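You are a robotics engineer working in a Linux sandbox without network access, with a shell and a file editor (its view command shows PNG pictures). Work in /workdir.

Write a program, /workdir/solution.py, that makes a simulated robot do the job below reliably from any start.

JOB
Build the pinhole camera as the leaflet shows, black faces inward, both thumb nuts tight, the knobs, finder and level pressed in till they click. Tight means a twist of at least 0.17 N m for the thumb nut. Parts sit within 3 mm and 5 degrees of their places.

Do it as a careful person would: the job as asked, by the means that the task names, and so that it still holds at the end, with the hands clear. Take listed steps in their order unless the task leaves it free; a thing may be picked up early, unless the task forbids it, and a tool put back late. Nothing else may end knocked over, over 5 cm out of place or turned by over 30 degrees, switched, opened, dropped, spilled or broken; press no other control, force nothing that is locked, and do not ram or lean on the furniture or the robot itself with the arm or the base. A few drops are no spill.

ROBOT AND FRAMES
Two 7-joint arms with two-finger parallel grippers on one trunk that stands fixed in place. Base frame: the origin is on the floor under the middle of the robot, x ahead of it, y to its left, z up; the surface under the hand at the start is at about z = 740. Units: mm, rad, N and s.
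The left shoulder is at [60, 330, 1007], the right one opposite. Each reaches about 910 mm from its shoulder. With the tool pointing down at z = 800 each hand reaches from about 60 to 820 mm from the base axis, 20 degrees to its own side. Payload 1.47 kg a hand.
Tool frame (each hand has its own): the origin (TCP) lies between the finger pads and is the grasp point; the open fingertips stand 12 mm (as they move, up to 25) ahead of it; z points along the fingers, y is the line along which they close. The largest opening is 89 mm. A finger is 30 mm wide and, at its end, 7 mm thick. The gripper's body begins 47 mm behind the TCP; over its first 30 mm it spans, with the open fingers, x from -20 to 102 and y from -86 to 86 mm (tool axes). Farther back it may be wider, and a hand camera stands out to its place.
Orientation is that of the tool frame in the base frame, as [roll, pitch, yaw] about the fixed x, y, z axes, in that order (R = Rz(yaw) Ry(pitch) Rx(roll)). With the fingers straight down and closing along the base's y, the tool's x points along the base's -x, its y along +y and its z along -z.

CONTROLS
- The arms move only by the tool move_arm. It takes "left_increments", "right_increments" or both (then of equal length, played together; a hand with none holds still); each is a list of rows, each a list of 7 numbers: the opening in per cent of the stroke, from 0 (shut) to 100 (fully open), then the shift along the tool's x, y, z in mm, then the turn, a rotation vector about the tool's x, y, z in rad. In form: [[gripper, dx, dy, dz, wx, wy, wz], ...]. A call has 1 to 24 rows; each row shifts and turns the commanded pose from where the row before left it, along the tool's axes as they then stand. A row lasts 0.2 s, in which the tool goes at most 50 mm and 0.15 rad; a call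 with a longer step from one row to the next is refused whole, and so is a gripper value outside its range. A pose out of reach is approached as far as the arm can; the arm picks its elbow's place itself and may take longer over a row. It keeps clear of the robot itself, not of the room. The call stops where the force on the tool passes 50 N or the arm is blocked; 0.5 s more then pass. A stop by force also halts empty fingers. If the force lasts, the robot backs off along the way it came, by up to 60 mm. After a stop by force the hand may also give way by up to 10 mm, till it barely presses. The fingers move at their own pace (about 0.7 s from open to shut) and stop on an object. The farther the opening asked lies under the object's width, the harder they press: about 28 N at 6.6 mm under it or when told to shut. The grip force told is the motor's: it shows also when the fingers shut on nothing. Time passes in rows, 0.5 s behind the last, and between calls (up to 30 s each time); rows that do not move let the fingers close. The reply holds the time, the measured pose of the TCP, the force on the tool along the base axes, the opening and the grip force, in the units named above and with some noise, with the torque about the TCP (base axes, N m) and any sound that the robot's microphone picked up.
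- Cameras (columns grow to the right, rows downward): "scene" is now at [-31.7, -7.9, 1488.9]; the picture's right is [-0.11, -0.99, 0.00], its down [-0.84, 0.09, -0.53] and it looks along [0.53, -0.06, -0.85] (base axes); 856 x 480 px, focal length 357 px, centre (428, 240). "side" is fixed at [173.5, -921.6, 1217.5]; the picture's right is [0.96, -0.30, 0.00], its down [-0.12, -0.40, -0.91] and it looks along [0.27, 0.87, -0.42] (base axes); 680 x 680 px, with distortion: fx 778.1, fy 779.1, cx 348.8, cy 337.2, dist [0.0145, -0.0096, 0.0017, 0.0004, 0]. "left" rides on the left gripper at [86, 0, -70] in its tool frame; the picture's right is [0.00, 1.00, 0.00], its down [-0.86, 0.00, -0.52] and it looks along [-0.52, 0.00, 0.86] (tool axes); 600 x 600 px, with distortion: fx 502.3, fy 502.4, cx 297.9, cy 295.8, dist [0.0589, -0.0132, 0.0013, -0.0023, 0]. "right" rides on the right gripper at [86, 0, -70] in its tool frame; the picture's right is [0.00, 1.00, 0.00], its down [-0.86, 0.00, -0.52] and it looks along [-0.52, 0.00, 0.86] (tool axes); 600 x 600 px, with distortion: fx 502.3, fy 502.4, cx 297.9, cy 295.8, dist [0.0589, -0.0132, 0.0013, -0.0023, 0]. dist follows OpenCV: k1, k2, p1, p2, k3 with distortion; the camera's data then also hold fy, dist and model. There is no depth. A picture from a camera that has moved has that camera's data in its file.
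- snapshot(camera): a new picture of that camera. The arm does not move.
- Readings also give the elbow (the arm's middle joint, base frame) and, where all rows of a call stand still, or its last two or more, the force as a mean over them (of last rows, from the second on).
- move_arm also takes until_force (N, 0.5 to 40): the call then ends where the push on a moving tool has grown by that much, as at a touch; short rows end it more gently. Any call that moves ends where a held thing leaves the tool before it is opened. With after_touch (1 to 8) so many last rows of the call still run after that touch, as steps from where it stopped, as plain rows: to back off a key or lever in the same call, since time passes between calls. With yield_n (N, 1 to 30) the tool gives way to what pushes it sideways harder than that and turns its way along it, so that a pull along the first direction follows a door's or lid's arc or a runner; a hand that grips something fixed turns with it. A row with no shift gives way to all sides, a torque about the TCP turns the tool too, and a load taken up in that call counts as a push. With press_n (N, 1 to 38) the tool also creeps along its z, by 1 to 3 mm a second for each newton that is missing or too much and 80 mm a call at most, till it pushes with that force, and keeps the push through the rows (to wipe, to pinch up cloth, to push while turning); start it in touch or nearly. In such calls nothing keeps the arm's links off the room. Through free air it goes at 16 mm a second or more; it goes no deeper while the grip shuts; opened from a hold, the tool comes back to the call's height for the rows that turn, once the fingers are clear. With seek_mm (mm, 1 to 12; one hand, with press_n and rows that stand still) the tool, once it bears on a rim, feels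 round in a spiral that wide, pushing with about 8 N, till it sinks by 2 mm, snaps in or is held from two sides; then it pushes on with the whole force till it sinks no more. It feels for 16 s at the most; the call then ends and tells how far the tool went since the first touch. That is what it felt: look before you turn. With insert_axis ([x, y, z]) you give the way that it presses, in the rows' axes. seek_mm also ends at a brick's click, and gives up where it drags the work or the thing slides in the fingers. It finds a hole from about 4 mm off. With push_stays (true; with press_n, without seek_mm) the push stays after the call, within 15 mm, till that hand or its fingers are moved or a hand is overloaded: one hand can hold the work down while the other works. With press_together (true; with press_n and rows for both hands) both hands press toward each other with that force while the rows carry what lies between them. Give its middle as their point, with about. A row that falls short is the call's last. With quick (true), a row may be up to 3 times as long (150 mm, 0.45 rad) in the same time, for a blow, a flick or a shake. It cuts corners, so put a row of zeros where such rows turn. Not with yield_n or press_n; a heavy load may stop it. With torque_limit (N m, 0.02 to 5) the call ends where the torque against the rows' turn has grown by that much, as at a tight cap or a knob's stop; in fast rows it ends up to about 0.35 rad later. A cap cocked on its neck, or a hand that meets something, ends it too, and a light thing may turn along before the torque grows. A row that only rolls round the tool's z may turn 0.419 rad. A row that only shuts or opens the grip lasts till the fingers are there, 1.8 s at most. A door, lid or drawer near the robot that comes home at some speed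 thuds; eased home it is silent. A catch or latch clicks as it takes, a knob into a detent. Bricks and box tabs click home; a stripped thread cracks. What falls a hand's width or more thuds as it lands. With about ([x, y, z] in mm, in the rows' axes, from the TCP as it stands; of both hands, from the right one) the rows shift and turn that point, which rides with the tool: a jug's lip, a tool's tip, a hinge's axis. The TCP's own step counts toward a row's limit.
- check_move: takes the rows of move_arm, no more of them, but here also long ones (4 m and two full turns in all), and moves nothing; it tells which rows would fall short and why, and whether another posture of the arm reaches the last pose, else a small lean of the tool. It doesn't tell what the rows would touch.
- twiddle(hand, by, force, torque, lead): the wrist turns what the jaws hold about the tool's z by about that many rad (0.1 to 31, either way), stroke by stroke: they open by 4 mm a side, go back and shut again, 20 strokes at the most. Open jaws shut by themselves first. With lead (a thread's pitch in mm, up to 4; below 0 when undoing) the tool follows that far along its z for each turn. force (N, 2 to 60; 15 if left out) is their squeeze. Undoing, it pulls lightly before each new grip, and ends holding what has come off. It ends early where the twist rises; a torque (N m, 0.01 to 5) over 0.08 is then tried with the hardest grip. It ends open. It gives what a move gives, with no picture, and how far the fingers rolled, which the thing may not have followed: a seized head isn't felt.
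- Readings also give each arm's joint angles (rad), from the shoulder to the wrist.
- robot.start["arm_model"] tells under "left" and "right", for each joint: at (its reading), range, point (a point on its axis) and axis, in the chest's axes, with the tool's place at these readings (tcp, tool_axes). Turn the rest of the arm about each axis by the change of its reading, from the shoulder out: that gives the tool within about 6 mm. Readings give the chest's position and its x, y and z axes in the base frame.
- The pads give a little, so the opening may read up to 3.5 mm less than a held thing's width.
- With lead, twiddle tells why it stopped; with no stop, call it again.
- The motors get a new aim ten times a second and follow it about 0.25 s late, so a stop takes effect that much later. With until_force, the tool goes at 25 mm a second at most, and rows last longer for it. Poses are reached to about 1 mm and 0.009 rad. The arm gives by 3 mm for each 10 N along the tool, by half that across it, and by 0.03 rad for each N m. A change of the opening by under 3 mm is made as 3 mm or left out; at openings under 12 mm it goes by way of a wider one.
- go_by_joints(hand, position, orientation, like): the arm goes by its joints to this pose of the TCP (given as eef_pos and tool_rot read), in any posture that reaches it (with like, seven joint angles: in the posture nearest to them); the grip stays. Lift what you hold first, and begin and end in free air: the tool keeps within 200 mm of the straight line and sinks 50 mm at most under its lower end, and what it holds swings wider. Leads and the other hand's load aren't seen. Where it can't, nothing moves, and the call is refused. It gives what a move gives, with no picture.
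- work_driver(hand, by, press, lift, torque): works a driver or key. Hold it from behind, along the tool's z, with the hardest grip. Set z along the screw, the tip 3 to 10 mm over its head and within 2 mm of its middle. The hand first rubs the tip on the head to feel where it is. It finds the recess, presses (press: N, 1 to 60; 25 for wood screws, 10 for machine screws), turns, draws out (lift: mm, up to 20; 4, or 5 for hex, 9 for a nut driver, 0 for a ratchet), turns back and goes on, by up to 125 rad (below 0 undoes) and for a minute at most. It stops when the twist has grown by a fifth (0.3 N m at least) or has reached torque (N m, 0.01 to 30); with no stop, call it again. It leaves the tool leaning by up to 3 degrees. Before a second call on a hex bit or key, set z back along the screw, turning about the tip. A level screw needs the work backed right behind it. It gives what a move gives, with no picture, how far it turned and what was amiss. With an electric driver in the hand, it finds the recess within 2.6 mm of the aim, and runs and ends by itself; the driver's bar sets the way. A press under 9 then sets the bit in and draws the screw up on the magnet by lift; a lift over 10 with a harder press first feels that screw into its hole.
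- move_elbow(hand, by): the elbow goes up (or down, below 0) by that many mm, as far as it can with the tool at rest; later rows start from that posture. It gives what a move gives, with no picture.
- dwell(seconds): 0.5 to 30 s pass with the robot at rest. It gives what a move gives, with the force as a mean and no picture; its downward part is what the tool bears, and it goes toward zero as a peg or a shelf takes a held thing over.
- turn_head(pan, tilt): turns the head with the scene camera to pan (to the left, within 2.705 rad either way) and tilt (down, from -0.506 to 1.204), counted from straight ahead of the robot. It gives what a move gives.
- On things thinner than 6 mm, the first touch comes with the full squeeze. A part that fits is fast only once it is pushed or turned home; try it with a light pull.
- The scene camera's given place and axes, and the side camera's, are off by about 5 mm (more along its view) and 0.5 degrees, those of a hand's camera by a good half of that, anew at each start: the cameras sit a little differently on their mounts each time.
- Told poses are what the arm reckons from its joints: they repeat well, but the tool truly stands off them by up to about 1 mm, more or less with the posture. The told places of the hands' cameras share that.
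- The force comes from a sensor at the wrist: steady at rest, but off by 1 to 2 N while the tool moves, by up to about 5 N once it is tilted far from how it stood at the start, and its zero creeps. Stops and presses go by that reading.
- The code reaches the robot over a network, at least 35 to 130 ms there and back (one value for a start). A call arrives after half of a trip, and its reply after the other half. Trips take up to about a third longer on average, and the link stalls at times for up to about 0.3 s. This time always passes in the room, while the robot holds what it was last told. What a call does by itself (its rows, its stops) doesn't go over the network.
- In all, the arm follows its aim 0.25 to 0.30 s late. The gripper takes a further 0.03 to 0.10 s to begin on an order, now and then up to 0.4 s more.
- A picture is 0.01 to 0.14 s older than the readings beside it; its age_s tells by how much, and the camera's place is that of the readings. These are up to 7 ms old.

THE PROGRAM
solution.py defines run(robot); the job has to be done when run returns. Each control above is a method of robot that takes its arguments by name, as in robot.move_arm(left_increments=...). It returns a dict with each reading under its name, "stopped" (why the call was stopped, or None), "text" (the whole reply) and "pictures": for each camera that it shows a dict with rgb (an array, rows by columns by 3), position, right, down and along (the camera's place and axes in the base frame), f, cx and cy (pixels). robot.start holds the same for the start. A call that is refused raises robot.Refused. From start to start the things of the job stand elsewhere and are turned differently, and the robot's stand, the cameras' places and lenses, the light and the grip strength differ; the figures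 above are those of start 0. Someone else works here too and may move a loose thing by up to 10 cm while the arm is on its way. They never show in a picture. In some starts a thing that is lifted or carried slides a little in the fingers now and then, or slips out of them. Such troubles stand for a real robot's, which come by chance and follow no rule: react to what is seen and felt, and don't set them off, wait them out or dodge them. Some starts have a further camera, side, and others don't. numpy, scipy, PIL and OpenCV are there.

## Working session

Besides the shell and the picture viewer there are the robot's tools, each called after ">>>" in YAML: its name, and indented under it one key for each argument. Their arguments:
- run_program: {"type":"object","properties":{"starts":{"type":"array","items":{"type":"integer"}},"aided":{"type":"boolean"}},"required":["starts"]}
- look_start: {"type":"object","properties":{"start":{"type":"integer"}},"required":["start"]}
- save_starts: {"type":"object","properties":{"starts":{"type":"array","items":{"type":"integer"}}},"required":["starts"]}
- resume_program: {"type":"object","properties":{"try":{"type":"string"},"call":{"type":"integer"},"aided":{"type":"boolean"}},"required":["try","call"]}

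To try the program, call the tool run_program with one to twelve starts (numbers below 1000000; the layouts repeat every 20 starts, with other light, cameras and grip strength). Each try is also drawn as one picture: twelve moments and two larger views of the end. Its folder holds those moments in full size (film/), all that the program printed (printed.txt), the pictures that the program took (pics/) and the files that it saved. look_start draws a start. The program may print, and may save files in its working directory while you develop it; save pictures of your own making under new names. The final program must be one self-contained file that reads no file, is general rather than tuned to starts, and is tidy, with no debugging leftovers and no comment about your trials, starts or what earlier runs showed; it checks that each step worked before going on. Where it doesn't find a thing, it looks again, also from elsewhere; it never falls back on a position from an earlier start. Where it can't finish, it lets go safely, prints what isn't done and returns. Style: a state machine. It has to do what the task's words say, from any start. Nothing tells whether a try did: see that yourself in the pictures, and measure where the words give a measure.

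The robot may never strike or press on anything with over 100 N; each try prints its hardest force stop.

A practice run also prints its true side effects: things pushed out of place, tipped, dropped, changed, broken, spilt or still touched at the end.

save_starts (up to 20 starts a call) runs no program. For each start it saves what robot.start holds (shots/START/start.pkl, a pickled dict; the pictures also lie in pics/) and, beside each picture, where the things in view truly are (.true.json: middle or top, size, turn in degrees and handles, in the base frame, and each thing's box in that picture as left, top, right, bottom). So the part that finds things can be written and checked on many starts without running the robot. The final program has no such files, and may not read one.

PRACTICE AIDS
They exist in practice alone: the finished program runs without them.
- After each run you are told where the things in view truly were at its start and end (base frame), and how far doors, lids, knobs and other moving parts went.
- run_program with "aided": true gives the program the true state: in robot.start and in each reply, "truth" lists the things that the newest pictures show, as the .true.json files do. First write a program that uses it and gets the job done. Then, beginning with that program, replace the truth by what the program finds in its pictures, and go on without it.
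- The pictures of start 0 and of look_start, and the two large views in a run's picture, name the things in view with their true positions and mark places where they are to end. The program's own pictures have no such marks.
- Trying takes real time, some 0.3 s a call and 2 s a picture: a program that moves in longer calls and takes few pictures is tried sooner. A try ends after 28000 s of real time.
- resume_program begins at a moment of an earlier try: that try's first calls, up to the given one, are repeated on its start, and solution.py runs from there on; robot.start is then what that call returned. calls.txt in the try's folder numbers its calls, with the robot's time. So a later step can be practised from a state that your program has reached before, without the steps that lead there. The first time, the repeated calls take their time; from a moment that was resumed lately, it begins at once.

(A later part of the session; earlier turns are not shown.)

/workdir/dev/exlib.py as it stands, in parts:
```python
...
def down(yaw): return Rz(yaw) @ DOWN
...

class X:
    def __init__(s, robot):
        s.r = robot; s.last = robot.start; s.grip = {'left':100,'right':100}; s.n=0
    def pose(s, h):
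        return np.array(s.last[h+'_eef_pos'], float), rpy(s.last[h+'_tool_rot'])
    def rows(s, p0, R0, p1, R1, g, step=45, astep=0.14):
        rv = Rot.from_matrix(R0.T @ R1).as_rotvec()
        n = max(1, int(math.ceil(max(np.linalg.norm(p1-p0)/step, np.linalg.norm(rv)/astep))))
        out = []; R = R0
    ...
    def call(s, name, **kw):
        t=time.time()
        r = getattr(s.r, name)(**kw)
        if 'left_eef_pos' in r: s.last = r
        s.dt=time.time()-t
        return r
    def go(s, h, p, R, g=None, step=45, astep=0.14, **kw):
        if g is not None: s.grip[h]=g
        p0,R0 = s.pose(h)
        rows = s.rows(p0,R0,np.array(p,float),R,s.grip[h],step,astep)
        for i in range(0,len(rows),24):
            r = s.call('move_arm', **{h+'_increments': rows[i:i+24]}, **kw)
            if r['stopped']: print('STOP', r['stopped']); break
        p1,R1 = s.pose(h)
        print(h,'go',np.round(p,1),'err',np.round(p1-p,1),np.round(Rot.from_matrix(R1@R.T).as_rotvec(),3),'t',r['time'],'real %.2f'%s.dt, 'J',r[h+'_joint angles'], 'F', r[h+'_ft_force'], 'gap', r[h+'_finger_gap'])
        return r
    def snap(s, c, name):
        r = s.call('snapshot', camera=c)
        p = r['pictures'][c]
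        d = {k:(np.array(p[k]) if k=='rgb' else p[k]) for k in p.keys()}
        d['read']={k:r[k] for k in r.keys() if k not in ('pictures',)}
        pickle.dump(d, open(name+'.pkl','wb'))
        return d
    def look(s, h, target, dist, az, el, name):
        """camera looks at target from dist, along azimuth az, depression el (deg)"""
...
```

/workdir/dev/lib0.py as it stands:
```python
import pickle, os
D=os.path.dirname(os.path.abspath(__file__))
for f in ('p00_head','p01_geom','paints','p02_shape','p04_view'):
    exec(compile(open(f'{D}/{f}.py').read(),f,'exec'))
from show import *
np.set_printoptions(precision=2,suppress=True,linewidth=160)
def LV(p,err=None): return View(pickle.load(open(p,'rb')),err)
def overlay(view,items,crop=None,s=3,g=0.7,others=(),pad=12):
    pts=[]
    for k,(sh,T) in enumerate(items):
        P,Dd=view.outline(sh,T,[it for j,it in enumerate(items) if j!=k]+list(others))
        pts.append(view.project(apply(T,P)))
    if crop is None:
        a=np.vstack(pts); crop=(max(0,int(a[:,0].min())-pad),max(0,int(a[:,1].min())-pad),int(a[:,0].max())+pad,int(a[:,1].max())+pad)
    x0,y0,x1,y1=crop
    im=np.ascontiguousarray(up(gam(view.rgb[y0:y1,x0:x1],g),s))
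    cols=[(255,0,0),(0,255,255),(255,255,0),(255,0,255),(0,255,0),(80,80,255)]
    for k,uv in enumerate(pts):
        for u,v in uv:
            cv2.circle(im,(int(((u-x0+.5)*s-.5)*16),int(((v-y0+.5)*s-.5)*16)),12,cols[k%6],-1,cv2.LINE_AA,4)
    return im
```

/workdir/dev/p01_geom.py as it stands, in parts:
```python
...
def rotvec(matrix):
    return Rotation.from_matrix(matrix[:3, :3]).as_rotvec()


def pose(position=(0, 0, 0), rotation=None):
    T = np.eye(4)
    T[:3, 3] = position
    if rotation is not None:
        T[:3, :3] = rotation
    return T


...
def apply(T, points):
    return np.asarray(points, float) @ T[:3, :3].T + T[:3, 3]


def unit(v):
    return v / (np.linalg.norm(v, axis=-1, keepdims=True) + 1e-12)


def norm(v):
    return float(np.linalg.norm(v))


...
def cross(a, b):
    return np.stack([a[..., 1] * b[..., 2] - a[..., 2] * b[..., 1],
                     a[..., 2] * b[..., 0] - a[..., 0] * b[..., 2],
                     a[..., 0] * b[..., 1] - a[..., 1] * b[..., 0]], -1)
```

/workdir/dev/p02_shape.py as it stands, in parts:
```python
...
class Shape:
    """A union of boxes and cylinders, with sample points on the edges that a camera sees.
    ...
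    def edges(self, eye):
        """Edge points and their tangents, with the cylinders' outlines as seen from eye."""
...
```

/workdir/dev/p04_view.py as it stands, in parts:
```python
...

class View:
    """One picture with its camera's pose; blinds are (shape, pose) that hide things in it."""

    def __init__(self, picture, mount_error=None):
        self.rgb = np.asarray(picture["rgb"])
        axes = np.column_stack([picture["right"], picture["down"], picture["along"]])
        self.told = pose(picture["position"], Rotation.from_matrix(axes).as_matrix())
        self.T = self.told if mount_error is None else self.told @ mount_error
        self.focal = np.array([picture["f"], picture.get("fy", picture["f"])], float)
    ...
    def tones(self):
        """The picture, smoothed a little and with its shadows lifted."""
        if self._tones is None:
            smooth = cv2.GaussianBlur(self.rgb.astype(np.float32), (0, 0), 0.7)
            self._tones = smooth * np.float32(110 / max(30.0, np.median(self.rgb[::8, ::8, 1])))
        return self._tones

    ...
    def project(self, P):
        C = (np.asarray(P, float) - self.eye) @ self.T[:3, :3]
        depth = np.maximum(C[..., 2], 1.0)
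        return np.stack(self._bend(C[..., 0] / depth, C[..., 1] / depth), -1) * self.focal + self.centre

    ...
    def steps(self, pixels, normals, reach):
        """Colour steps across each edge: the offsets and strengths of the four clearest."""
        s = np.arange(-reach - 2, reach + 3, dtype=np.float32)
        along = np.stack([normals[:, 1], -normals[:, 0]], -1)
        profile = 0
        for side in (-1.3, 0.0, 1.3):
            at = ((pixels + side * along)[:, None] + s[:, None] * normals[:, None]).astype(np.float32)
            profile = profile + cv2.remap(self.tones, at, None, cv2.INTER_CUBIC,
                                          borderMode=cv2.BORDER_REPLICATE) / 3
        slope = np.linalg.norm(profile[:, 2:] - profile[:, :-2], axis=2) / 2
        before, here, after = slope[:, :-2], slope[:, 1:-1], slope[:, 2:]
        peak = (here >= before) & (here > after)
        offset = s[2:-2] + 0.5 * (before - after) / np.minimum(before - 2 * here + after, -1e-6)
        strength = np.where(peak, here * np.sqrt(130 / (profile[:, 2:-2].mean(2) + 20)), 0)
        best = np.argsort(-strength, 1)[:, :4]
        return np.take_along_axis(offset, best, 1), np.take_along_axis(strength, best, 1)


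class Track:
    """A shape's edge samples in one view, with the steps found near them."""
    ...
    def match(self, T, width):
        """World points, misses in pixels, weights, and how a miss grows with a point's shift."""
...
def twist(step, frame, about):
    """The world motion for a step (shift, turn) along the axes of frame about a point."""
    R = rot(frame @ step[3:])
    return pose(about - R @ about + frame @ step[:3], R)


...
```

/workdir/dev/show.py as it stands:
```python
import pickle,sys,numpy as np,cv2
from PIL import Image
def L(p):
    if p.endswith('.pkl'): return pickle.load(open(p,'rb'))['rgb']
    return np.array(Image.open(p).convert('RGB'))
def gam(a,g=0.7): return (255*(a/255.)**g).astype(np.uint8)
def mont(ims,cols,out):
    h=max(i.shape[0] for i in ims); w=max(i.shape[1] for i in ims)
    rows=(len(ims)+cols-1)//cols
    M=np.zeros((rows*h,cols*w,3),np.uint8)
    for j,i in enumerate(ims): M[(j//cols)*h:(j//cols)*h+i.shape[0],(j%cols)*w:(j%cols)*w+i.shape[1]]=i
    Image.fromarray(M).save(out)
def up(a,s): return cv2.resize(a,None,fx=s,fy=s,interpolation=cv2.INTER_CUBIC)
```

View /workdir/v/a.png

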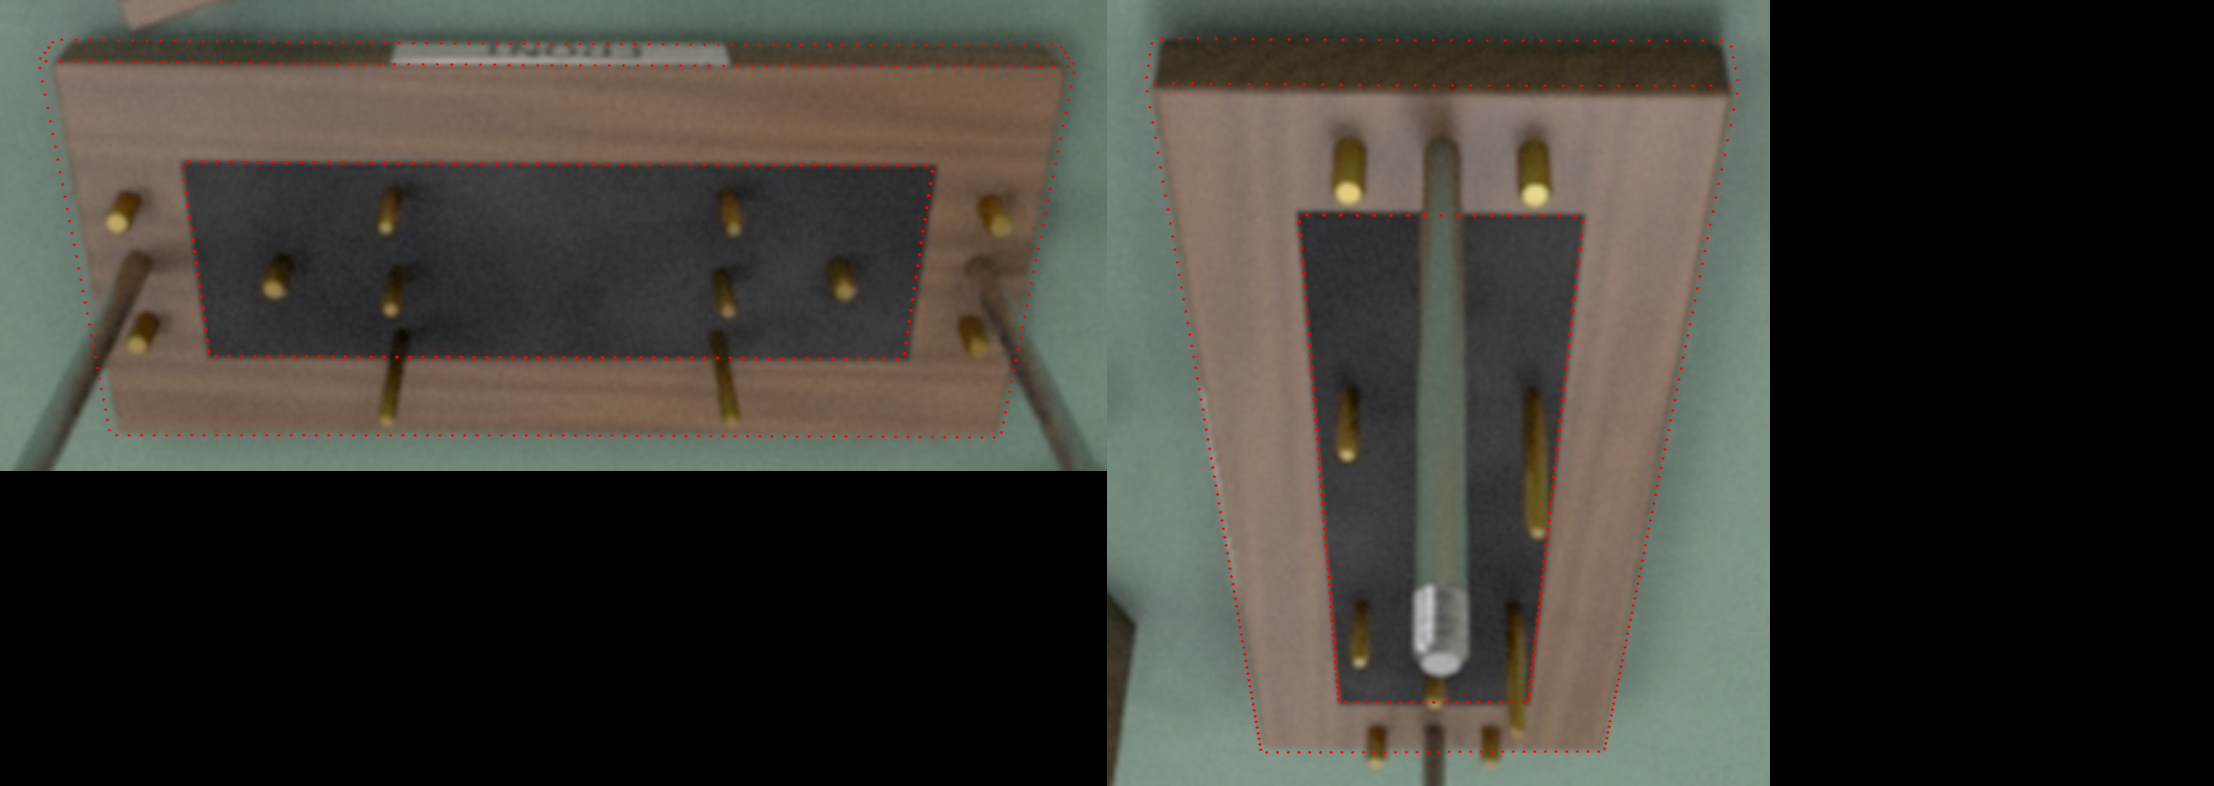

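```bash
cd /workdir/dev && cat >> lib0.py <<'E'

def bundle(build,params,free,views,T,freedom,mount=np.zeros(6),mount_sd=None,view_sd=None,reaches=(8,5,3,3),others=(),psd=3.0,verbose=True,frame=np.eye(3)):
    """joint fit of model parameters, pose, mount error, and per-view offsets"""
    params=dict(params); p0=dict(params); T0=T; tot=np.zeros(6); m=np.array(mount,float); m0=m.copy(); nv=len(views); vo=np.zeros((nv,6))
    about=T[:3,3].copy(); nf=len(free)
    sd=np.concatenate([np.full(nf,psd),freedom,mount_sd if mount_sd is not None else np.zeros(6),np.tile(view_sd if view_sd is not None else np.zeros(6),nv)])
    stiff=1/np.maximum(sd,1e-7)**2
    def setv():
        for k,v in enumerate(views):
            v.T=twist(vo[k],np.eye(3),about)@v.told@pose(m[:3],rot(m[3:]))
    setv()
    for reach in reaches:
      for width in (0.6*reach,0.35*reach):
        sh=build(**params); shs=[build(**{**params,k:params[k]+1e-4}) for k in free]
        x=np.concatenate([[params[k]-p0[k] for k in free],tot,m-m0,vo.ravel()])
        H=np.diag(stiff); b=stiff*x; res=[]
        for k,v in enumerate(views):
            tr=Track(v,sh,T,others,reach)
            if not len(tr.P): continue
            W,miss,w,g=tr.match(T,width)
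            eye=apply(inv(T),v.eye); P=sh.edges(eye)[0]
            from scipy.spatial import cKDTree
            J=np.zeros((len(W),len(sd)))
            for j,s2 in enumerate(shs):
                P2=s2.edges(eye)[0]; dd,ix=cKDTree(P2).query(tr.P)
                dP=(P2[ix]-tr.P)/1e-4; dP[dd>1e-2]=0
                J[:,j]=((dP@T[:3,:3].T)*g).sum(1)
            J[:,nf:nf+6]=np.hstack([g@frame,cross(W-about,g)@frame])
            R=v.T[:3,:3]
            J[:,nf+6:nf+12]=-np.hstack([g@R,cross(W-v.eye,g)@R])
            J[:,nf+12+6*k:nf+18+6*k]=-np.hstack([g,cross(W-about,g)])
            ww=w/(0.4*width)**2/3
            H+=(J.T*ww)@J; b+=J.T@(ww*miss); res.append((np.sqrt((w*miss**2).sum()/w.sum()),w.mean()))
        dx=-np.linalg.solve(H,b)
        for j,k in enumerate(free): params[k]+=dx[j]
        tot+=dx[nf:nf+6]; m+=dx[nf+6:nf+12]; vo+=dx[nf+12:].reshape(nv,6)
        T=twist(tot,frame,about)@T0; setv()
    if verbose:
        C=np.sqrt(np.diag(np.linalg.inv(H)))
        print(', '.join(f'{k}={params[k]:.2f}' for j,k in enumerate(free)))
        print('pose',T[:3,3],np.degrees(rotvec(T)),'mount',m[:3],np.degrees(m[3:]),'rms,q',np.mean(res,0))
    return params,T,m,vo
E
cat > m1.py <<'E'
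from lib0 import *
d='../runs/004_start0/'
views=[LV(d+'b%02d.pkl'%i) for i in range(13)]
def plate(L=180,W=80,h=10,lx=140,ly=44):
    return Shape([box(L,W,(0,h),'walnut'),box(lx,ly,(h,h+0.1),'black')])
T0=pose((430,-100,740),rot((0,0,-math.pi/2)))
p,T,m,vo=bundle(plate,dict(L=180,W=80,h=10,lx=140,ly=44),['W','h','lx','ly'],views,T0,[5,5,0,0,0,.03],mount_sd=[4,4,4,.01,.01,.01],view_sd=[.5,.5,.5,.001,.001,.001],reaches=(14,10,6,4,3,3))
print(np.hstack([vo[:,:3],np.degrees(vo[:,3:])]))
def base(L=180,W=80,h=10,lx=140,ly=44,ex=80,ey=13,eh=8,ed=4,sx=53,sh=8,sd=4,bx=31,by1=-15,by2=2,bh=10,bd=3,rx=31,ry=16,rh=25,rd=3,px=80,pd=5,ph=101,td=6,th=90):
    s=[box(L,W,(0,h),'walnut'),box(lx,ly,(h,h+0.1),'black')]
    for k in(-1,1):
        s+=[cyl(ed,(h,h+eh),'brass',(k*ex,ey)),cyl(ed,(h,h+eh),'brass',(k*ex,-ey)),cyl(sd,(h,h+sh),'brass',(k*sx,0)),
            cyl(bd,(h,h+bh),'brass',(k*bx,by1)),cyl(bd,(h,h+bh),'brass',(k*bx,by2)),cyl(rd,(h,h+rh),'brass',(k*rx,ry)),cyl(pd,(h,th),'steel',(k*px,0)),cyl(td,(th,ph),'white',(k*px,0))]
    return Shape(s,step=2)
import inspect
P={k:v.default for k,v in inspect.signature(base).parameters.items()}; P.update(p)
p,T,m,vo=bundle(base,P,[k for k in P if k!='L'],views,T,[5,5,0,0,0,.03],mount=m,mount_sd=[4,4,4,.01,.01,.01],view_sd=[.5,.5,.5,.001,.001,.001],reaches=(7,5,4,3,3))
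print(np.hstack([vo[:,:3],np.degrees(vo[:,3:])]))
pickle.dump((p,T,m),open('base_fit.pkl','wb'))
mont([overlay(views[i],[(base(**p),T)],s=2.6) for i in (10,11)],2,'../v/a.png')
E
time python3 m1.py
```

```text
W=79.64, h=12.84, lx=139.65, ly=42.99
pose [ 430.09 -100.31  740.  ] [  0.   -0.  -90.1] mount [-1.24 -0.53  2.39] [-0.01  0.2  -0.15] rms,q [0.31 0.79]
[[ 0.12  0.11 -0.01  0.02  0.01 -0.03]
 [ 0.14 -0.08 -0.35  0.01  0.02 -0.03]
 [ 0.05  0.14  0.34  0.05 -0.01  0.02]
 [ 0.18  0.21  0.33  0.03  0.02  0.02]
 [-0.06  0.11  0.21  0.03  0.01 -0.02]
 [-0.34  0.37 -0.29  0.    0.04 -0.  ]
 [-0.2   0.14 -0.32  0.02  0.    0.01]
 [ 0.84 -0.51  0.71 -0.02 -0.01 -0.01]
 [ 0.15  0.23  0.75 -0.04 -0.02 -0.02]
 [-0.59 -0.25  0.39 -0.05 -0.01 -0.01]
 [ 0.63 -0.03 -0.06 -0.01 -0.01 -0.  ]
 [-0.03 -0.65 -0.28 -0.02  0.02 -0.  ]
 [-0.89  0.21  0.19  0.02 -0.05  0.07]]
W=79.67, h=12.72, lx=139.64, ly=42.99, ex=80.22, ey=13.26, eh=9.20, ed=3.64, sx=53.40, sh=10.04, sd=3.05, bx=31.17, by1=-15.19, by2=1.98, bh=14.08, bd=2.52, rx=31.23, ry=15.98, rh=25.66, rd=3.28, px=80.53, pd=5.29, ph=99.65, td=5.51, th=91.37
pose [ 430.11 -100.28  740.  ] [ -0.    -0.   -89.95] mount [-1.58 -0.3   2.44] [ 0.05  0.27 -0.29] rms,q [0.35 0.74]
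[[ 0.06  0.1   0.11  0.03  0.01 -0.04]
 [ 0.14 -0.08 -0.33  0.02  0.04 -0.03]
 [ 0.02  0.12  0.32  0.09 -0.02  0.01]
 [ 0.15  0.16  0.21  0.03  0.01  0.  ]
 [-0.07  0.08  0.17  0.04  0.02 -0.03]
 [-0.29  0.27 -0.17  0.05 -0.02 -0.03]
 [-0.17  0.21 -0.29  0.03  0.04 -0.  ]
 [ 0.75 -0.38  0.58 -0.02 -0.02 -0.02]
 [ 0.1   0.23  0.68 -0.05 -0.05  0.03]
 [-0.54 -0.27  0.42 -0.05  0.05  0.01]
 [ 0.59  0.   -0.05  0.03 -0.04 -0.02]
 [ 0.03 -0.6  -0.3  -0.03  0.03  0.01]
 [-0.77  0.15  0.15 -0.    0.03  0.09]]
real	0m17.875s
user	0m30.424s
sys	0m0.207s
```

View /workdir/v/a.png

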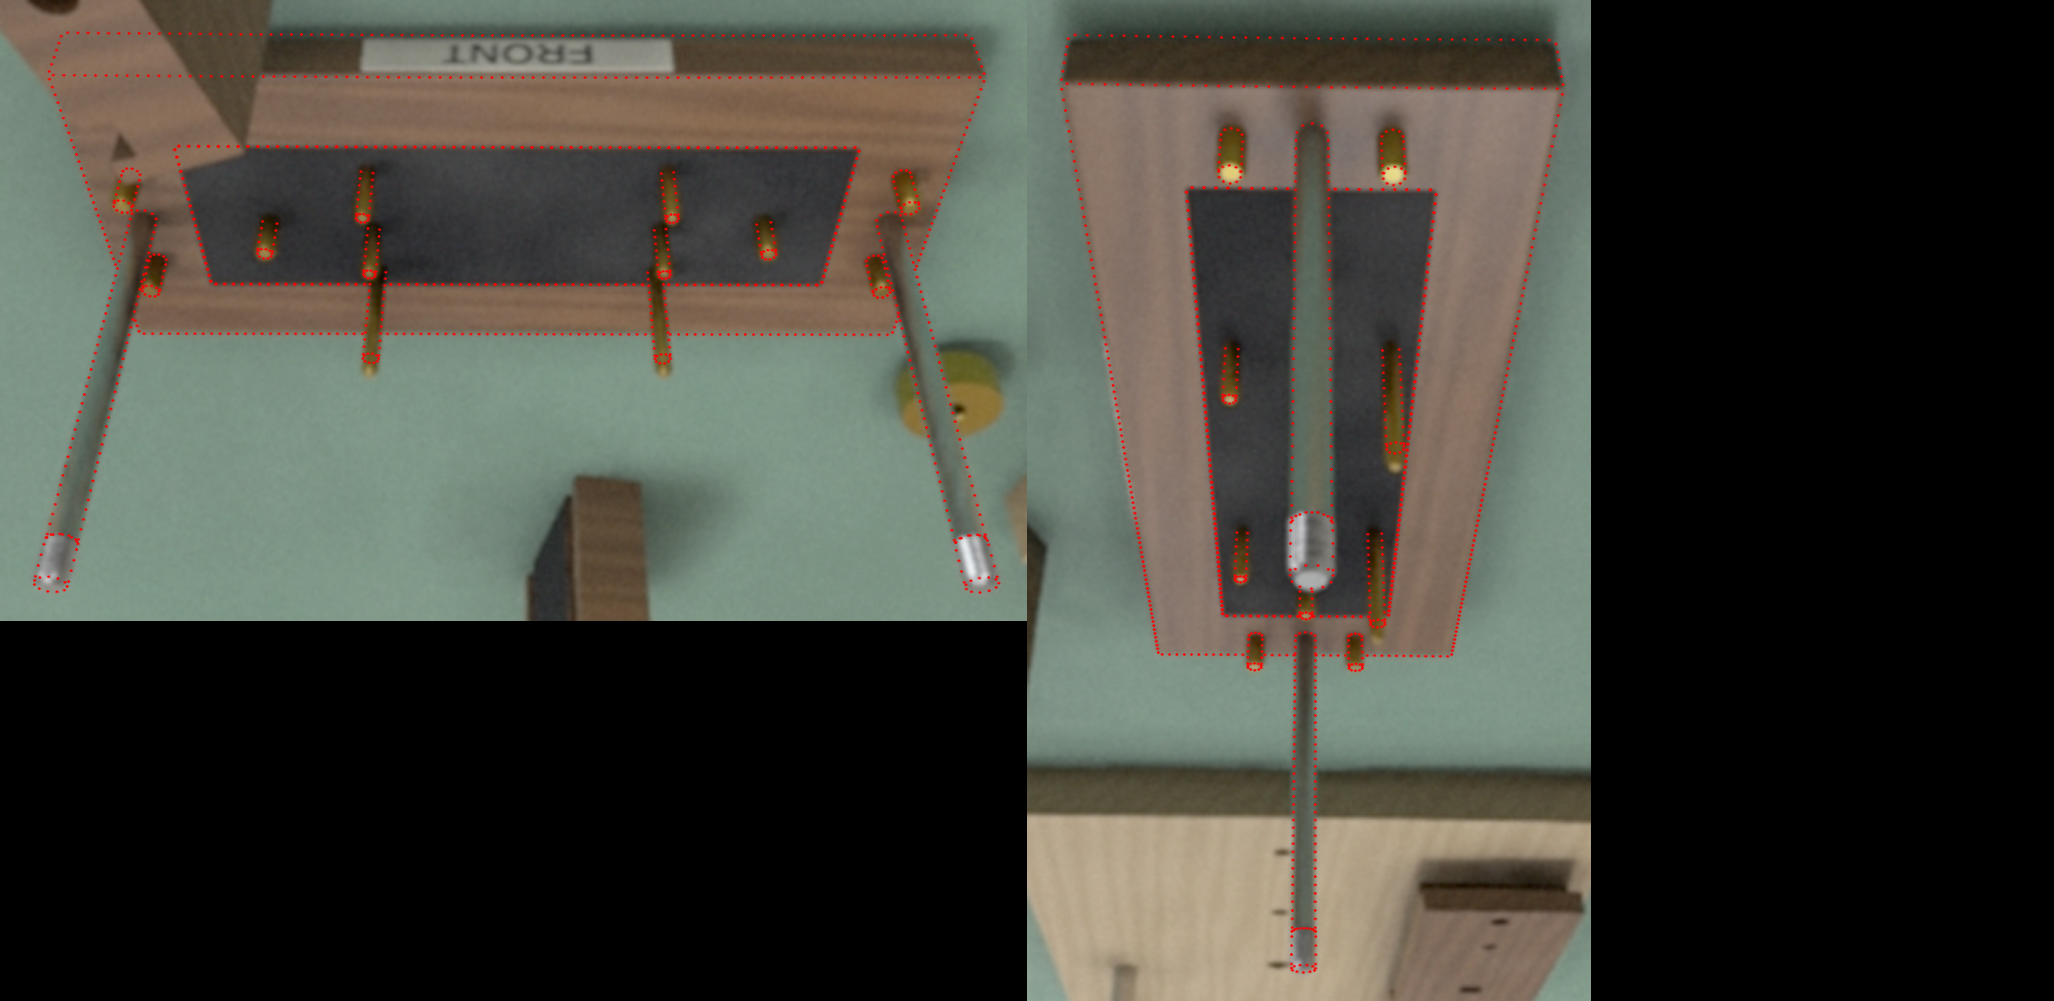

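```bash
cd /workdir/dev && python3 - <<'E'
s=open('p04_view.py').read()
s=s.replace('''        """The picture, smoothed a little and with its shadows lifted."""
        if self._tones is None:
            smooth = cv2.GaussianBlur(self.rgb.astype(np.float32), (0, 0), 0.7)
            self._tones = smooth * np.float32(110 / max(30.0, np.median(self.rgb[::8, ::8, 1])))
''','''        """The picture in linear light, smoothed a little and scaled to a middle of one."""
        if self._tones is None:
            smooth = cv2.GaussianBlur(LINEAR[self.rgb], (0, 0), 0.7)
            self._tones = smooth / max(0.03, np.median(smooth[::8, ::8, 1]))
''')
s=s.replace("strength = np.where(peak, here * np.sqrt(130 / (profile[:, 2:-2].mean(2) + 20)), 0)","strength = np.where(peak, 50 * here / (np.abs(profile[:, 2:-2].mean(2)) + 0.06) ** 0.7, 0)")
s=s.replace("class View:","LINEAR = ((np.arange(256) / 255) ** 2.2).astype(np.float32)\n\n\nclass View:")
open('p04_view.py','w').write(s)
s=open('m1.py').read()
s=s.replace("rh=25","rh=30").replace("bh=10","bh=14").replace("sh=8","sh=10").replace("eh=8","eh=10").replace("print(np.hstack([vo[:,:3],np.degrees(vo[:,3:])]))\n","")
open('m1.py','w').write(s)
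E
export OMP_NUM_THREADS=1; time python3 m1.py
```

```text
W=79.38, h=14.63, lx=140.09, ly=43.42
pose [ 430.06 -100.32  740.  ] [  0.  -0. -90.] mount [-1.38  1.44  0.54] [ 0.21  0.23 -0.22] rms,q [0.31 0.78]
W=79.40, h=14.70, lx=140.10, ly=43.42, ex=80.34, ey=13.13, eh=9.19, ed=2.97, sx=53.43, sh=10.03, sd=2.48, bx=31.23, by1=-15.23, by2=1.98, bh=14.08, bd=2.02, rx=31.20, ry=16.26, rh=30.18, rd=2.49, px=80.51, pd=5.47, ph=101.16, td=5.74, th=88.57
pose [ 430.09 -100.27  740.  ] [ -0.    -0.   -89.94] mount [-1.58  1.23  0.48] [ 0.16  0.28 -0.29] rms,q [0.35 0.73]
real	0m16.202s
user	0m15.928s
sys	0m0.224s
```

```bash
cd /workdir/dev && cat > m2.py <<'E'
from lib0 import *
from scipy.optimize import least_squares
from scipy.special import erf
def esf(path,a,b):
    im=pickle.load(open(path,'rb'))['rgb'].astype(float)[...,1]
    a=np.array(a,float);b=np.array(b,float)
    yy,xx=np.mgrid[:600,:600]; t=unit(b-a); n=np.array([-t[1],t[0]])
    s=(xx-a[0])*t[0]+(yy-a[1])*t[1]; d=(xx-a[0])*n[0]+(yy-a[1])*n[1]
    m=(s>0)&(s<norm(b-a))&(abs(d)<7); s,d,v=s[m],d[m],im[m]/255
    for g in(0.7,1,1.4,1.8,2.2):
        f=lambda p:(p[0]**g+(p[1]**g-p[0]**g)*(1+erf((d-p[2]-p[3]*s)/p[4]/2**.5))/2)**(1/g)-v
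        r=least_squares(f,[v[d<-4].mean(),v[d>4].mean(),0,0,1]); print(g,r.x,round(np.sqrt(np.mean(r.fun**2))*255,3))
d='../runs/004_start0/'
im=L(d+'g100.pkl'); Image.fromarray(gam(im)).save('../v/a.png')
im=L('../runs/003_start0/tray0.pkl')[...,1].astype(int); print([np.argmin(np.diff(im[y,:110])*-1) for y in (490,500,520,560,590)])
p,T,m=pickle.load(open('base_fit.pkl','rb'))
v=LV(d+'b01.pkl',pose(m[:3],rot(m[3:])))
a,b=v.project(apply(T,[(-20,-21.7,14.7),(20,-21.7,14.7)])); esf(d+'b01.pkl',a,b)
esf('../runs/003_start0/tray0.pkl',(97,510),(67,590))
E
python3 m2.py
```

```text
[np.int64(98), np.int64(94), np.int64(104), np.int64(69), np.int64(57)]
0.7 [ 0.15  0.43 -0.19 -0.    0.87] 2.798
1 [ 0.15  0.43 -0.11 -0.    0.87] 2.787
1.4 [ 0.15  0.43 -0.01 -0.    0.86] 2.775
1.8 [ 0.15  0.43  0.08 -0.    0.85] 2.766
2.2 [ 0.15  0.43  0.18 -0.    0.84] 2.758
0.7 [ 4.61e-01  7.76e-01  1.94e+08 -4.47e+06  2.48e+06] 18.377
1 [ 4.61e-01  7.76e-01  2.76e+08 -6.37e+06  3.53e+06] 18.377
1.4 [ 4.61e-01  7.76e-01  1.56e+09 -3.59e+07  1.99e+07] 18.376
1.8 [ 4.61e-01  7.76e-01  1.45e+09 -3.34e+07  1.84e+07] 18.376
2.2 [ 4.61e-01  7.76e-01  3.95e+08 -9.09e+06  5.01e+06] 18.375
```

```bash
cd /workdir/dev && cat >> m2.py <<'E'
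E
python3 - <<'E'
s=open('m2.py').read().split("d='../runs")[0]
s+='''
def auto(path,rows,x0,x1):
    im=pickle.load(open(path,'rb'))['rgb'].astype(float)[...,1]
    im=cv2.GaussianBlur(im,(0,0),1)
    xs=[x0+np.argmax(np.abs(np.diff(im[y,x0:x1])))+.5 for y in rows]
    print(path,xs); esf(path,(xs[0],rows[0]),(xs[1],rows[1]))
auto('../runs/003_start0/leaf0.pkl',(520,590),30,120)
auto('../runs/003_start0/leaf3.pkl',(420,480),60,120)
auto('../runs/003_start0/tray1.pkl',(505,590),30,120)
auto('../runs/004_start1/fp1.pkl',(505,590),30,120)
'''
exec(s)
E
```

```text
../runs/003_start0/leaf0.pkl [np.float64(95.5), np.float64(67.5)]
0.7 [ 0.41  0.09  0.28 -0.    0.89] 1.8
1 [ 0.41  0.09  0.17 -0.    0.88] 1.782
1.4 [ 0.41  0.09  0.04 -0.    0.86] 1.763
1.8 [ 0.41  0.09 -0.09 -0.    0.83] 1.75
2.2 [ 0.41  0.09 -0.2  -0.    0.81] 1.742
../runs/003_start0/leaf3.pkl [np.float64(84.5), np.float64(101.5)]
0.7 [ 0.6   0.13 -0.31  0.01  0.89] 2.107
1 [ 0.6   0.13 -0.42  0.01  0.87] 2.072
1.4 [ 0.6   0.13 -0.56  0.01  0.85] 2.037
1.8 [ 0.6   0.13 -0.69  0.01  0.83] 2.013
2.2 [ 0.6   0.13 -0.8   0.01  0.81] 1.998
../runs/003_start0/tray1.pkl [np.float64(92.5), np.float64(97.5)]
0.7 [ 0.68  0.56  1.02 -0.26  0.53] 37.531
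1 [ 0.68  0.56  1.01 -0.26  0.53] 37.531
1.4 [ 0.68  0.56  1.   -0.26  0.53] 37.531
1.8 [ 0.68  0.56  0.99 -0.26  0.53] 37.531
2.2 [ 0.68  0.56  0.98 -0.26  0.54] 37.531
../runs/004_start1/fp1.pkl [np.float64(101.5), np.float64(68.5)]
0.7 [ 0.45  0.1  -0.65  0.02  0.35] 20.924
1 [ 0.45  0.1  -0.7   0.02  0.35] 20.923
1.4 [ 0.45  0.1  -0.75  0.02  0.34] 20.923
1.8 [ 0.45  0.1  -0.8   0.02  0.33] 20.924
2.2 [ 0.45  0.1  -0.84  0.02  0.32] 20.924
```

```bash
cd /workdir/dev && python3 - <<'E'
s=open('exlib.py').read()
s=s.replace("        print(h,'go'","        log(h,'go'").replace("if r['stopped']: print(","if r['stopped']: log(")
s=s.replace("class X:","_LOG=open('log.txt','a')\ndef log(*a): print(*a,file=_LOG,flush=True)\nclass X:")
s=s.replace("d['read']={k:r[k] for k in r.keys() if k not in ('pictures',)}","d['read']={k:v for k,v in s.last.items() if k not in ('pictures','arm_model')}")
open('exlib.py','w').write(s)
E
cat > ex3.py <<'E'
def run(robot):
    x = X(robot)
    lx=robot.start['left_eef_pos'][0]
    if abs(lx-380.2)<1:
        x.go('left',[380,400,1118],down(0))
        for i,(az,el,dist) in enumerate([(0,59,270),(-90,59,270),(-180,59,270),(-270,59,270),(-180,85,280),(0,45,270)]):
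            d=x.look('right',[430,-100,780],dist,az,el,'rb%02d'%i)
        x.go('right',[480,-150,1020],down(0))
        for g in (100,75,50,30,12,0,100):
            x.call('move_arm',right_increments=[[g,0,0,0,0,0,0]])
            d=x.snap('right','rg%d'%g); log(g,d['read']['right_finger_gap'],d['read']['right_gripper_force'],d['read']['time'])
        for i,(az,el,dist) in enumerate([(0,59,210),(-70,50,210),(-160,50,210),(-100,88,220)]):
            d=x.look('right',[320,-190,765],dist,az,el,'rs%02d'%i)
        for i,(az,el,dist) in enumerate([(-170,45,190),(-90,50,200),(0,80,200)]):
            d=x.look('right',[285,-110,755],dist,az,el,'rk%02d'%i)
        x.go('right',[480,-250,1020],down(0))
        for i,(az,el,dist) in enumerate([(0,50,330),(-90,55,330),(-180,55,330),(-90,85,330)]):
            d=x.look('right',[440,-410,765],dist,az,el,'rt%02d'%i)
        x.go('right',[400,-450,1100],down(0))
        for i,(az,el,dist) in enumerate([(0,59,270),(70,59,270),(140,59,270),(180,80,270)]):
            d=x.look('left',[430,-100,780],dist,az,el,'lb%02d'%i)
        x.go('left',[420,100,1020],down(0))
        for g in (100,50,12,100):
            x.call('move_arm',left_increments=[[g,0,0,0,0,0,0]])
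            d=x.snap('left','lg%d'%g)
        for i,(az,el,dist) in enumerate([(-13,55,380),(77,55,380),(167,55,380),(77,85,380)]):
            d=x.look('left',[495,215,775],dist,az,el,'lt%02d'%i)
        for i,(az,el,dist) in enumerate([(167,45,230),(77,50,240),(77,85,240),(-13,45,230)]):
            d=x.look('left',[490,110,795],dist,az,el,'lp%02d'%i)
        for i,(az,el,dist) in enumerate([(0,50,230),(77,50,230),(167,45,230)]):
            d=x.look('left',[520,250,785],dist,az-13*(az==0),el,'lf%02d'%i)
        x.go('left',[320,200,1000],down(2.0))
        for i,(az,el,dist) in enumerate([(167,45,210),(90,50,210),(90,85,210)]):
            d=x.look('left',[256,193,775],dist,az,el,'lr%02d'%i)
    else:
        x.go('left',[380,400,1118],down(0))
        for i,(az,el,dist) in enumerate([(0,59,200),(-80,40,200),(-160,45,200),(-90,85,200)]):
            d=x.look('right',[390,-296,751],dist,az,el,'nut%02d'%i)
        x.go('right',[400,-450,1100],down(0))
        for i,(az,el,dist) in enumerate([(0,59,230),(70,50,230),(90,85,230)]):
            d=x.look('left',[676,169,749],dist,az,el,'fp%02d'%i)
E
cat exlib.py ex3.py > ../solution.py
```

```text
(no output)
```

>>> run_program:
  starts: [0,4]

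```text
start 0: the program ran to its end; ended at 128 s after 98 calls; force stops 0; side effects: none; picture: runs/005_start0/film.png
truly, at the start (base frame, mm): camera base middle [430.0, -100.0, 790.0], turned -90.0 degrees; end block middle [330.0, -160.0, 775.0], turned 109.0 degrees; light baffle middle [441.0, 315.0, 778.0], turned -13.0 degrees; film roller middle [356.0, -448.0, 790.0], turned -91.0 degrees; end block middle [587.0, -80.0, 775.0], turned 77.0 degrees; light baffle middle [424.0, 237.0, 778.0], turned -13.0 degrees; film roller middle [354.0, -508.0, 790.0], turned -91.0 degrees; film roll middle [256.0, 193.0, 772.0], turned -66.0 degrees; empty spool middle [399.0, 130.0, 794.0], turned -103.0 degrees; front panel middle [509.0, 254.0, 779.0], turned -103.0 degrees; window panel middle [583.0, 237.0, 779.0], turned -103.0 degrees; pinhole plate middle [476.0, 112.0, 778.0], turned -103.0 degrees; sliding shutter middle [549.0, 96.0, 792.0], turned -103.0 degrees; top plate middle [498.0, -416.0, 772.0], turned -91.0 degrees; thumb nut middle [501.0, 12.0, 747.0], turned -26.0 degrees; thumb nut middle [351.0, -80.0, 747.0], turned 151.0 degrees
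truly, at the end (base frame, mm): camera base middle [430.0, -100.0, 790.0], turned -90.0 degrees; end block middle [330.0, -160.0, 775.0], turned 109.0 degrees; light baffle middle [441.0, 315.0, 778.0], turned -13.0 degrees; film roller middle [356.0, -448.0, 790.0], turned -91.0 degrees; end block middle [587.0, -80.0, 775.0], turned 77.0 degrees; light baffle middle [424.0, 237.0, 778.0], turned -13.0 degrees; film roller middle [354.0, -508.0, 790.0], turned -91.0 degrees; film roll middle [256.0, 193.0, 772.0], turned -66.0 degrees; empty spool middle [399.0, 130.0, 794.0], turned -103.0 degrees; front panel middle [509.0, 254.0, 779.0], turned -103.0 degrees; window panel middle [583.0, 237.0, 779.0], turned -103.0 degrees; pinhole plate middle [476.0, 112.0, 778.0], turned -103.0 degrees; sliding shutter middle [549.0, 96.0, 792.0], turned -103.0 degrees; top plate middle [498.0, -416.0, 772.0], turned -91.0 degrees; thumb nut middle [501.0, 12.0, 747.0], turned -26.0 degrees; thumb nut middle [351.0, -80.0, 747.0], turned 151.0 degrees

start 4: the program ran to its end; ended at 22 s after 16 calls; force stops 0; side effects: none; picture: runs/005_start4/film.png
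truly, at the start (base frame, mm): camera base middle [526.0, -84.0, 790.0], turned 1.0 degrees; end block middle [705.0, -301.0, 775.0], turned -114.0 degrees; light baffle middle [430.0, 335.0, 778.0], turned 0.0 degrees; film roller middle [430.0, -360.0, 790.0], turned -90.0 degrees; end block middle [288.0, -37.0, 775.0], turned -173.0 degrees; light baffle middle [430.0, 255.0, 778.0], turned 0.0 degrees; film roller middle [430.0, -420.0, 790.0], turned -90.0 degrees; film roll middle [327.0, 126.0, 772.0], turned -88.0 degrees; empty spool middle [430.0, 145.0, 794.0], turned -90.0 degrees; front panel middle [676.0, 169.0, 749.0], turned -89.0 degrees; window panel middle [585.0, 290.0, 779.0], turned -90.0 degrees; pinhole plate middle [509.0, 145.0, 778.0], turned -90.0 degrees; sliding shutter middle [584.0, 145.0, 792.0], turned -90.0 degrees; top plate middle [572.0, -325.0, 772.0], turned -90.0 degrees; thumb nut middle [373.0, -83.0, 747.0], turned 119.0 degrees; thumb nut middle [390.0, -296.0, 751.0], turned -75.0 degrees
truly, at the end (base frame, mm): camera base middle [526.0, -84.0, 790.0], turned 1.0 degrees; end block middle [705.0, -301.0, 775.0], turned -114.0 degrees; light baffle middle [430.0, 335.0, 778.0], turned 0.0 degrees; film roller middle [430.0, -360.0, 790.0], turned -90.0 degrees; end block middle [288.0, -37.0, 775.0], turned -173.0 degrees; light baffle middle [430.0, 255.0, 778.0], turned 0.0 degrees; film roller middle [430.0, -420.0, 790.0], turned -90.0 degrees; film roll middle [327.0, 126.0, 772.0], turned -88.0 degrees; empty spool middle [430.0, 145.0, 794.0], turned -90.0 degrees; front panel middle [676.0, 169.0, 749.0], turned -89.0 degrees; window panel middle [585.0, 290.0, 779.0], turned -90.0 degrees; pinhole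 plate middle [509.0, 145.0, 778.0], turned -90.0 degrees; sliding shutter middle [584.0, 145.0, 792.0], turned -90.0 degrees; top plate middle [572.0, -325.0, 772.0], turned -90.0 degrees; thumb nut middle [373.0, -83.0, 747.0], turned 119.0 degrees; thumb nut middle [390.0, -296.0, 751.0], turned -75.0 degrees
```

```bash
cd /workdir/dev; grep -v ' go ' ../runs/005_start0/log.txt; python3 - <<'E'
from show import *
d='../runs/005_start0/'
mont([gam(L(d+f'rg{g}.pkl')[330:],0.45) for g in (100,50,30,0)]+[gam(L(d+f'lg{g}.pkl')[330:],0.45) for g in (100,12)],2,'../v/a.png')
d='../runs/005_start4/'
mont([up(gam(L(d+f'nut{i:02d}.pkl')[225:375,225:375]),2) for i in range(4)],4,'../v/b.png')
E
```

```text
100 88.8 0.1 23.9
75 66.8 0.0 25.1
50 44.9 0.0 26.2
30 26.8 0.1 27.6
12 10.8 0.1 28.7
0 0.0 23.0 29.8
100 88.8 0.1 31.3
```

View /workdir/v/a.png

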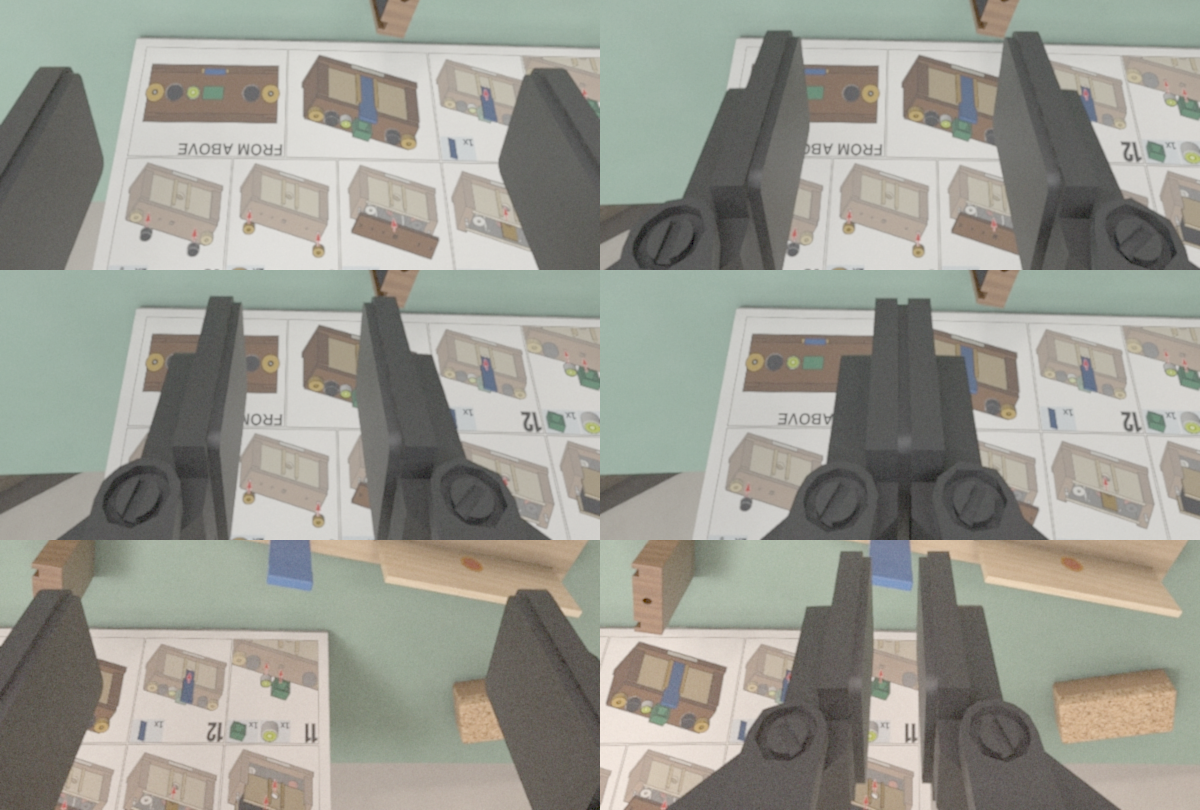

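View /workdir/v/b.png

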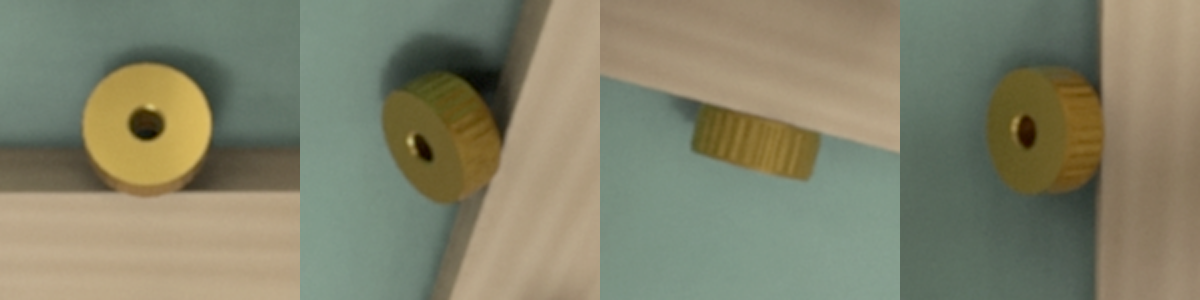

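```bash
cd /workdir/dev && cat >> lib0.py <<'E'
import inspect
def defaults(f): return {k:v.default for k,v in inspect.signature(f).parameters.items()}
def M6(m): return pose(m[:3],rot(m[3:]))
def yawp(p,deg): return pose(p,rot((0,0,math.radians(deg))))
VS=[.5,.5,.5,.0007,.0007,.0007]
E
cat > m3.py <<'E'
from lib0 import *
d='../runs/005_start0/'
def base(L=179.2,W=79.1,h=14,lx=139.5,ly=43.2,ex=80,ey=13.1,eh=9.5,ed=3.5,sx=53.2,sh=10,sd=3,bx=31.1,by1=-15.15,by2=2,bh=14,bd=2.5,ry=16.1,rh=30,rd=2.6,pd=5.4,ph=101,td=5.8,th=89,lw=60):
    s=[box(L,W,(0,h),'walnut'),box(lx,ly,(h,h+0.1),'black'),box(lw,(-W/2-.3,-W/2),(2,h-2),'white')]
    for k in(-1,1):
        s+=[cyl(ed,(h,h+eh),'brass',(k*ex,ey)),cyl(ed,(h,h+eh),'brass',(k*ex,-ey)),cyl(sd,(h,h+sh),'brass',(k*sx,0)),
            cyl(bd,(h,h+bh),'brass',(k*bx,by1)),cyl(bd,(h,h+bh),'brass',(k*bx,by2)),cyl(rd,(h,h+rh),'brass',(k*bx,ry)),cyl(pd,(h,th),'steel',(k*ex,0)),cyl(td,(th,ph),'white',(k*ex,0))]
    return Shape(s,step=2)
T0=yawp((430.1,-100.3,740),-90)
P=defaults(base); out={}
for h,n in (('r',6),('l',4)):
    views=[LV(d+h+'b%02d.pkl'%i) for i in range(n)]
    _,T,m,vo=bundle(base,P,[],views,T0,[5,5,0,0,0,.03],mount_sd=[4,4,4,.01,.01,.01],view_sd=VS,reaches=(14,10,7,5,3))
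    if h=='r': views+=[LV('../runs/004_start0/b%02d.pkl'%i) for i in (7,8,9,10,11,12)]
    p,T,m,vo=bundle(base,P,[k for k in P if k not in('ex',)] if h=='r' else [],views,T,[5,5,0,0,0,.03],mount=m,mount_sd=[4,4,4,.01,.01,.01],view_sd=VS,reaches=(4,3,3))
    P=p; out[h]=m
pickle.dump(out,open('mounts0.pkl','wb'))
E
export OMP_NUM_THREADS=1; python3 m3.py; python3 - <<'E'
from show import *
d='../runs/005_start0/'
mont([gam(L(d+f'{n}.pkl')[60:460,50:550],0.6) for n in ('rs00','rs01','rs02','rs03','rk00','rk01')],3,'../v/a.png')
mont([gam(L(d+f'{n}.pkl')[60:500,50:550],0.8) for n in ('lp00','lp01','lp02','lf02','lr00','lt02')],3,'../v/b.png')
E
```

```text
pose [ 429.76 -100.34  740.  ] [  0.    -0.   -89.97] mount [-1.45  1.36  2.26] [ 0.27  0.28 -0.24] rms,q [0.38 0.7 ]
L=179.01, W=78.80, h=13.35, lx=139.29, ly=43.19, ey=13.01, eh=9.06, ed=2.79, sx=53.11, sh=9.89, sd=2.46, bx=31.05, by1=-15.20, by2=1.96, bh=13.94, bd=2.04, ry=15.96, rh=29.86, rd=2.61, pd=5.42, ph=99.70, td=5.62, th=87.40, lw=60.23
pose [ 429.97 -100.25  740.  ] [ -0.    -0.   -89.97] mount [-1.6   0.28  3.35] [ 0.13  0.28 -0.26] rms,q [0.35 0.72]

pose [429.1  -98.85 740.  ] [  0.    -0.   -89.82] mount [0.53 2.56 1.98] [ 0.07  0.13 -0.19] rms,q [0.33 0.74]

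pose [429.09 -98.85 740.  ] [  0.    -0.   -89.79] mount [0.43 2.61 1.98] [ 0.08  0.15 -0.22] rms,q [0.33 0.74]
```

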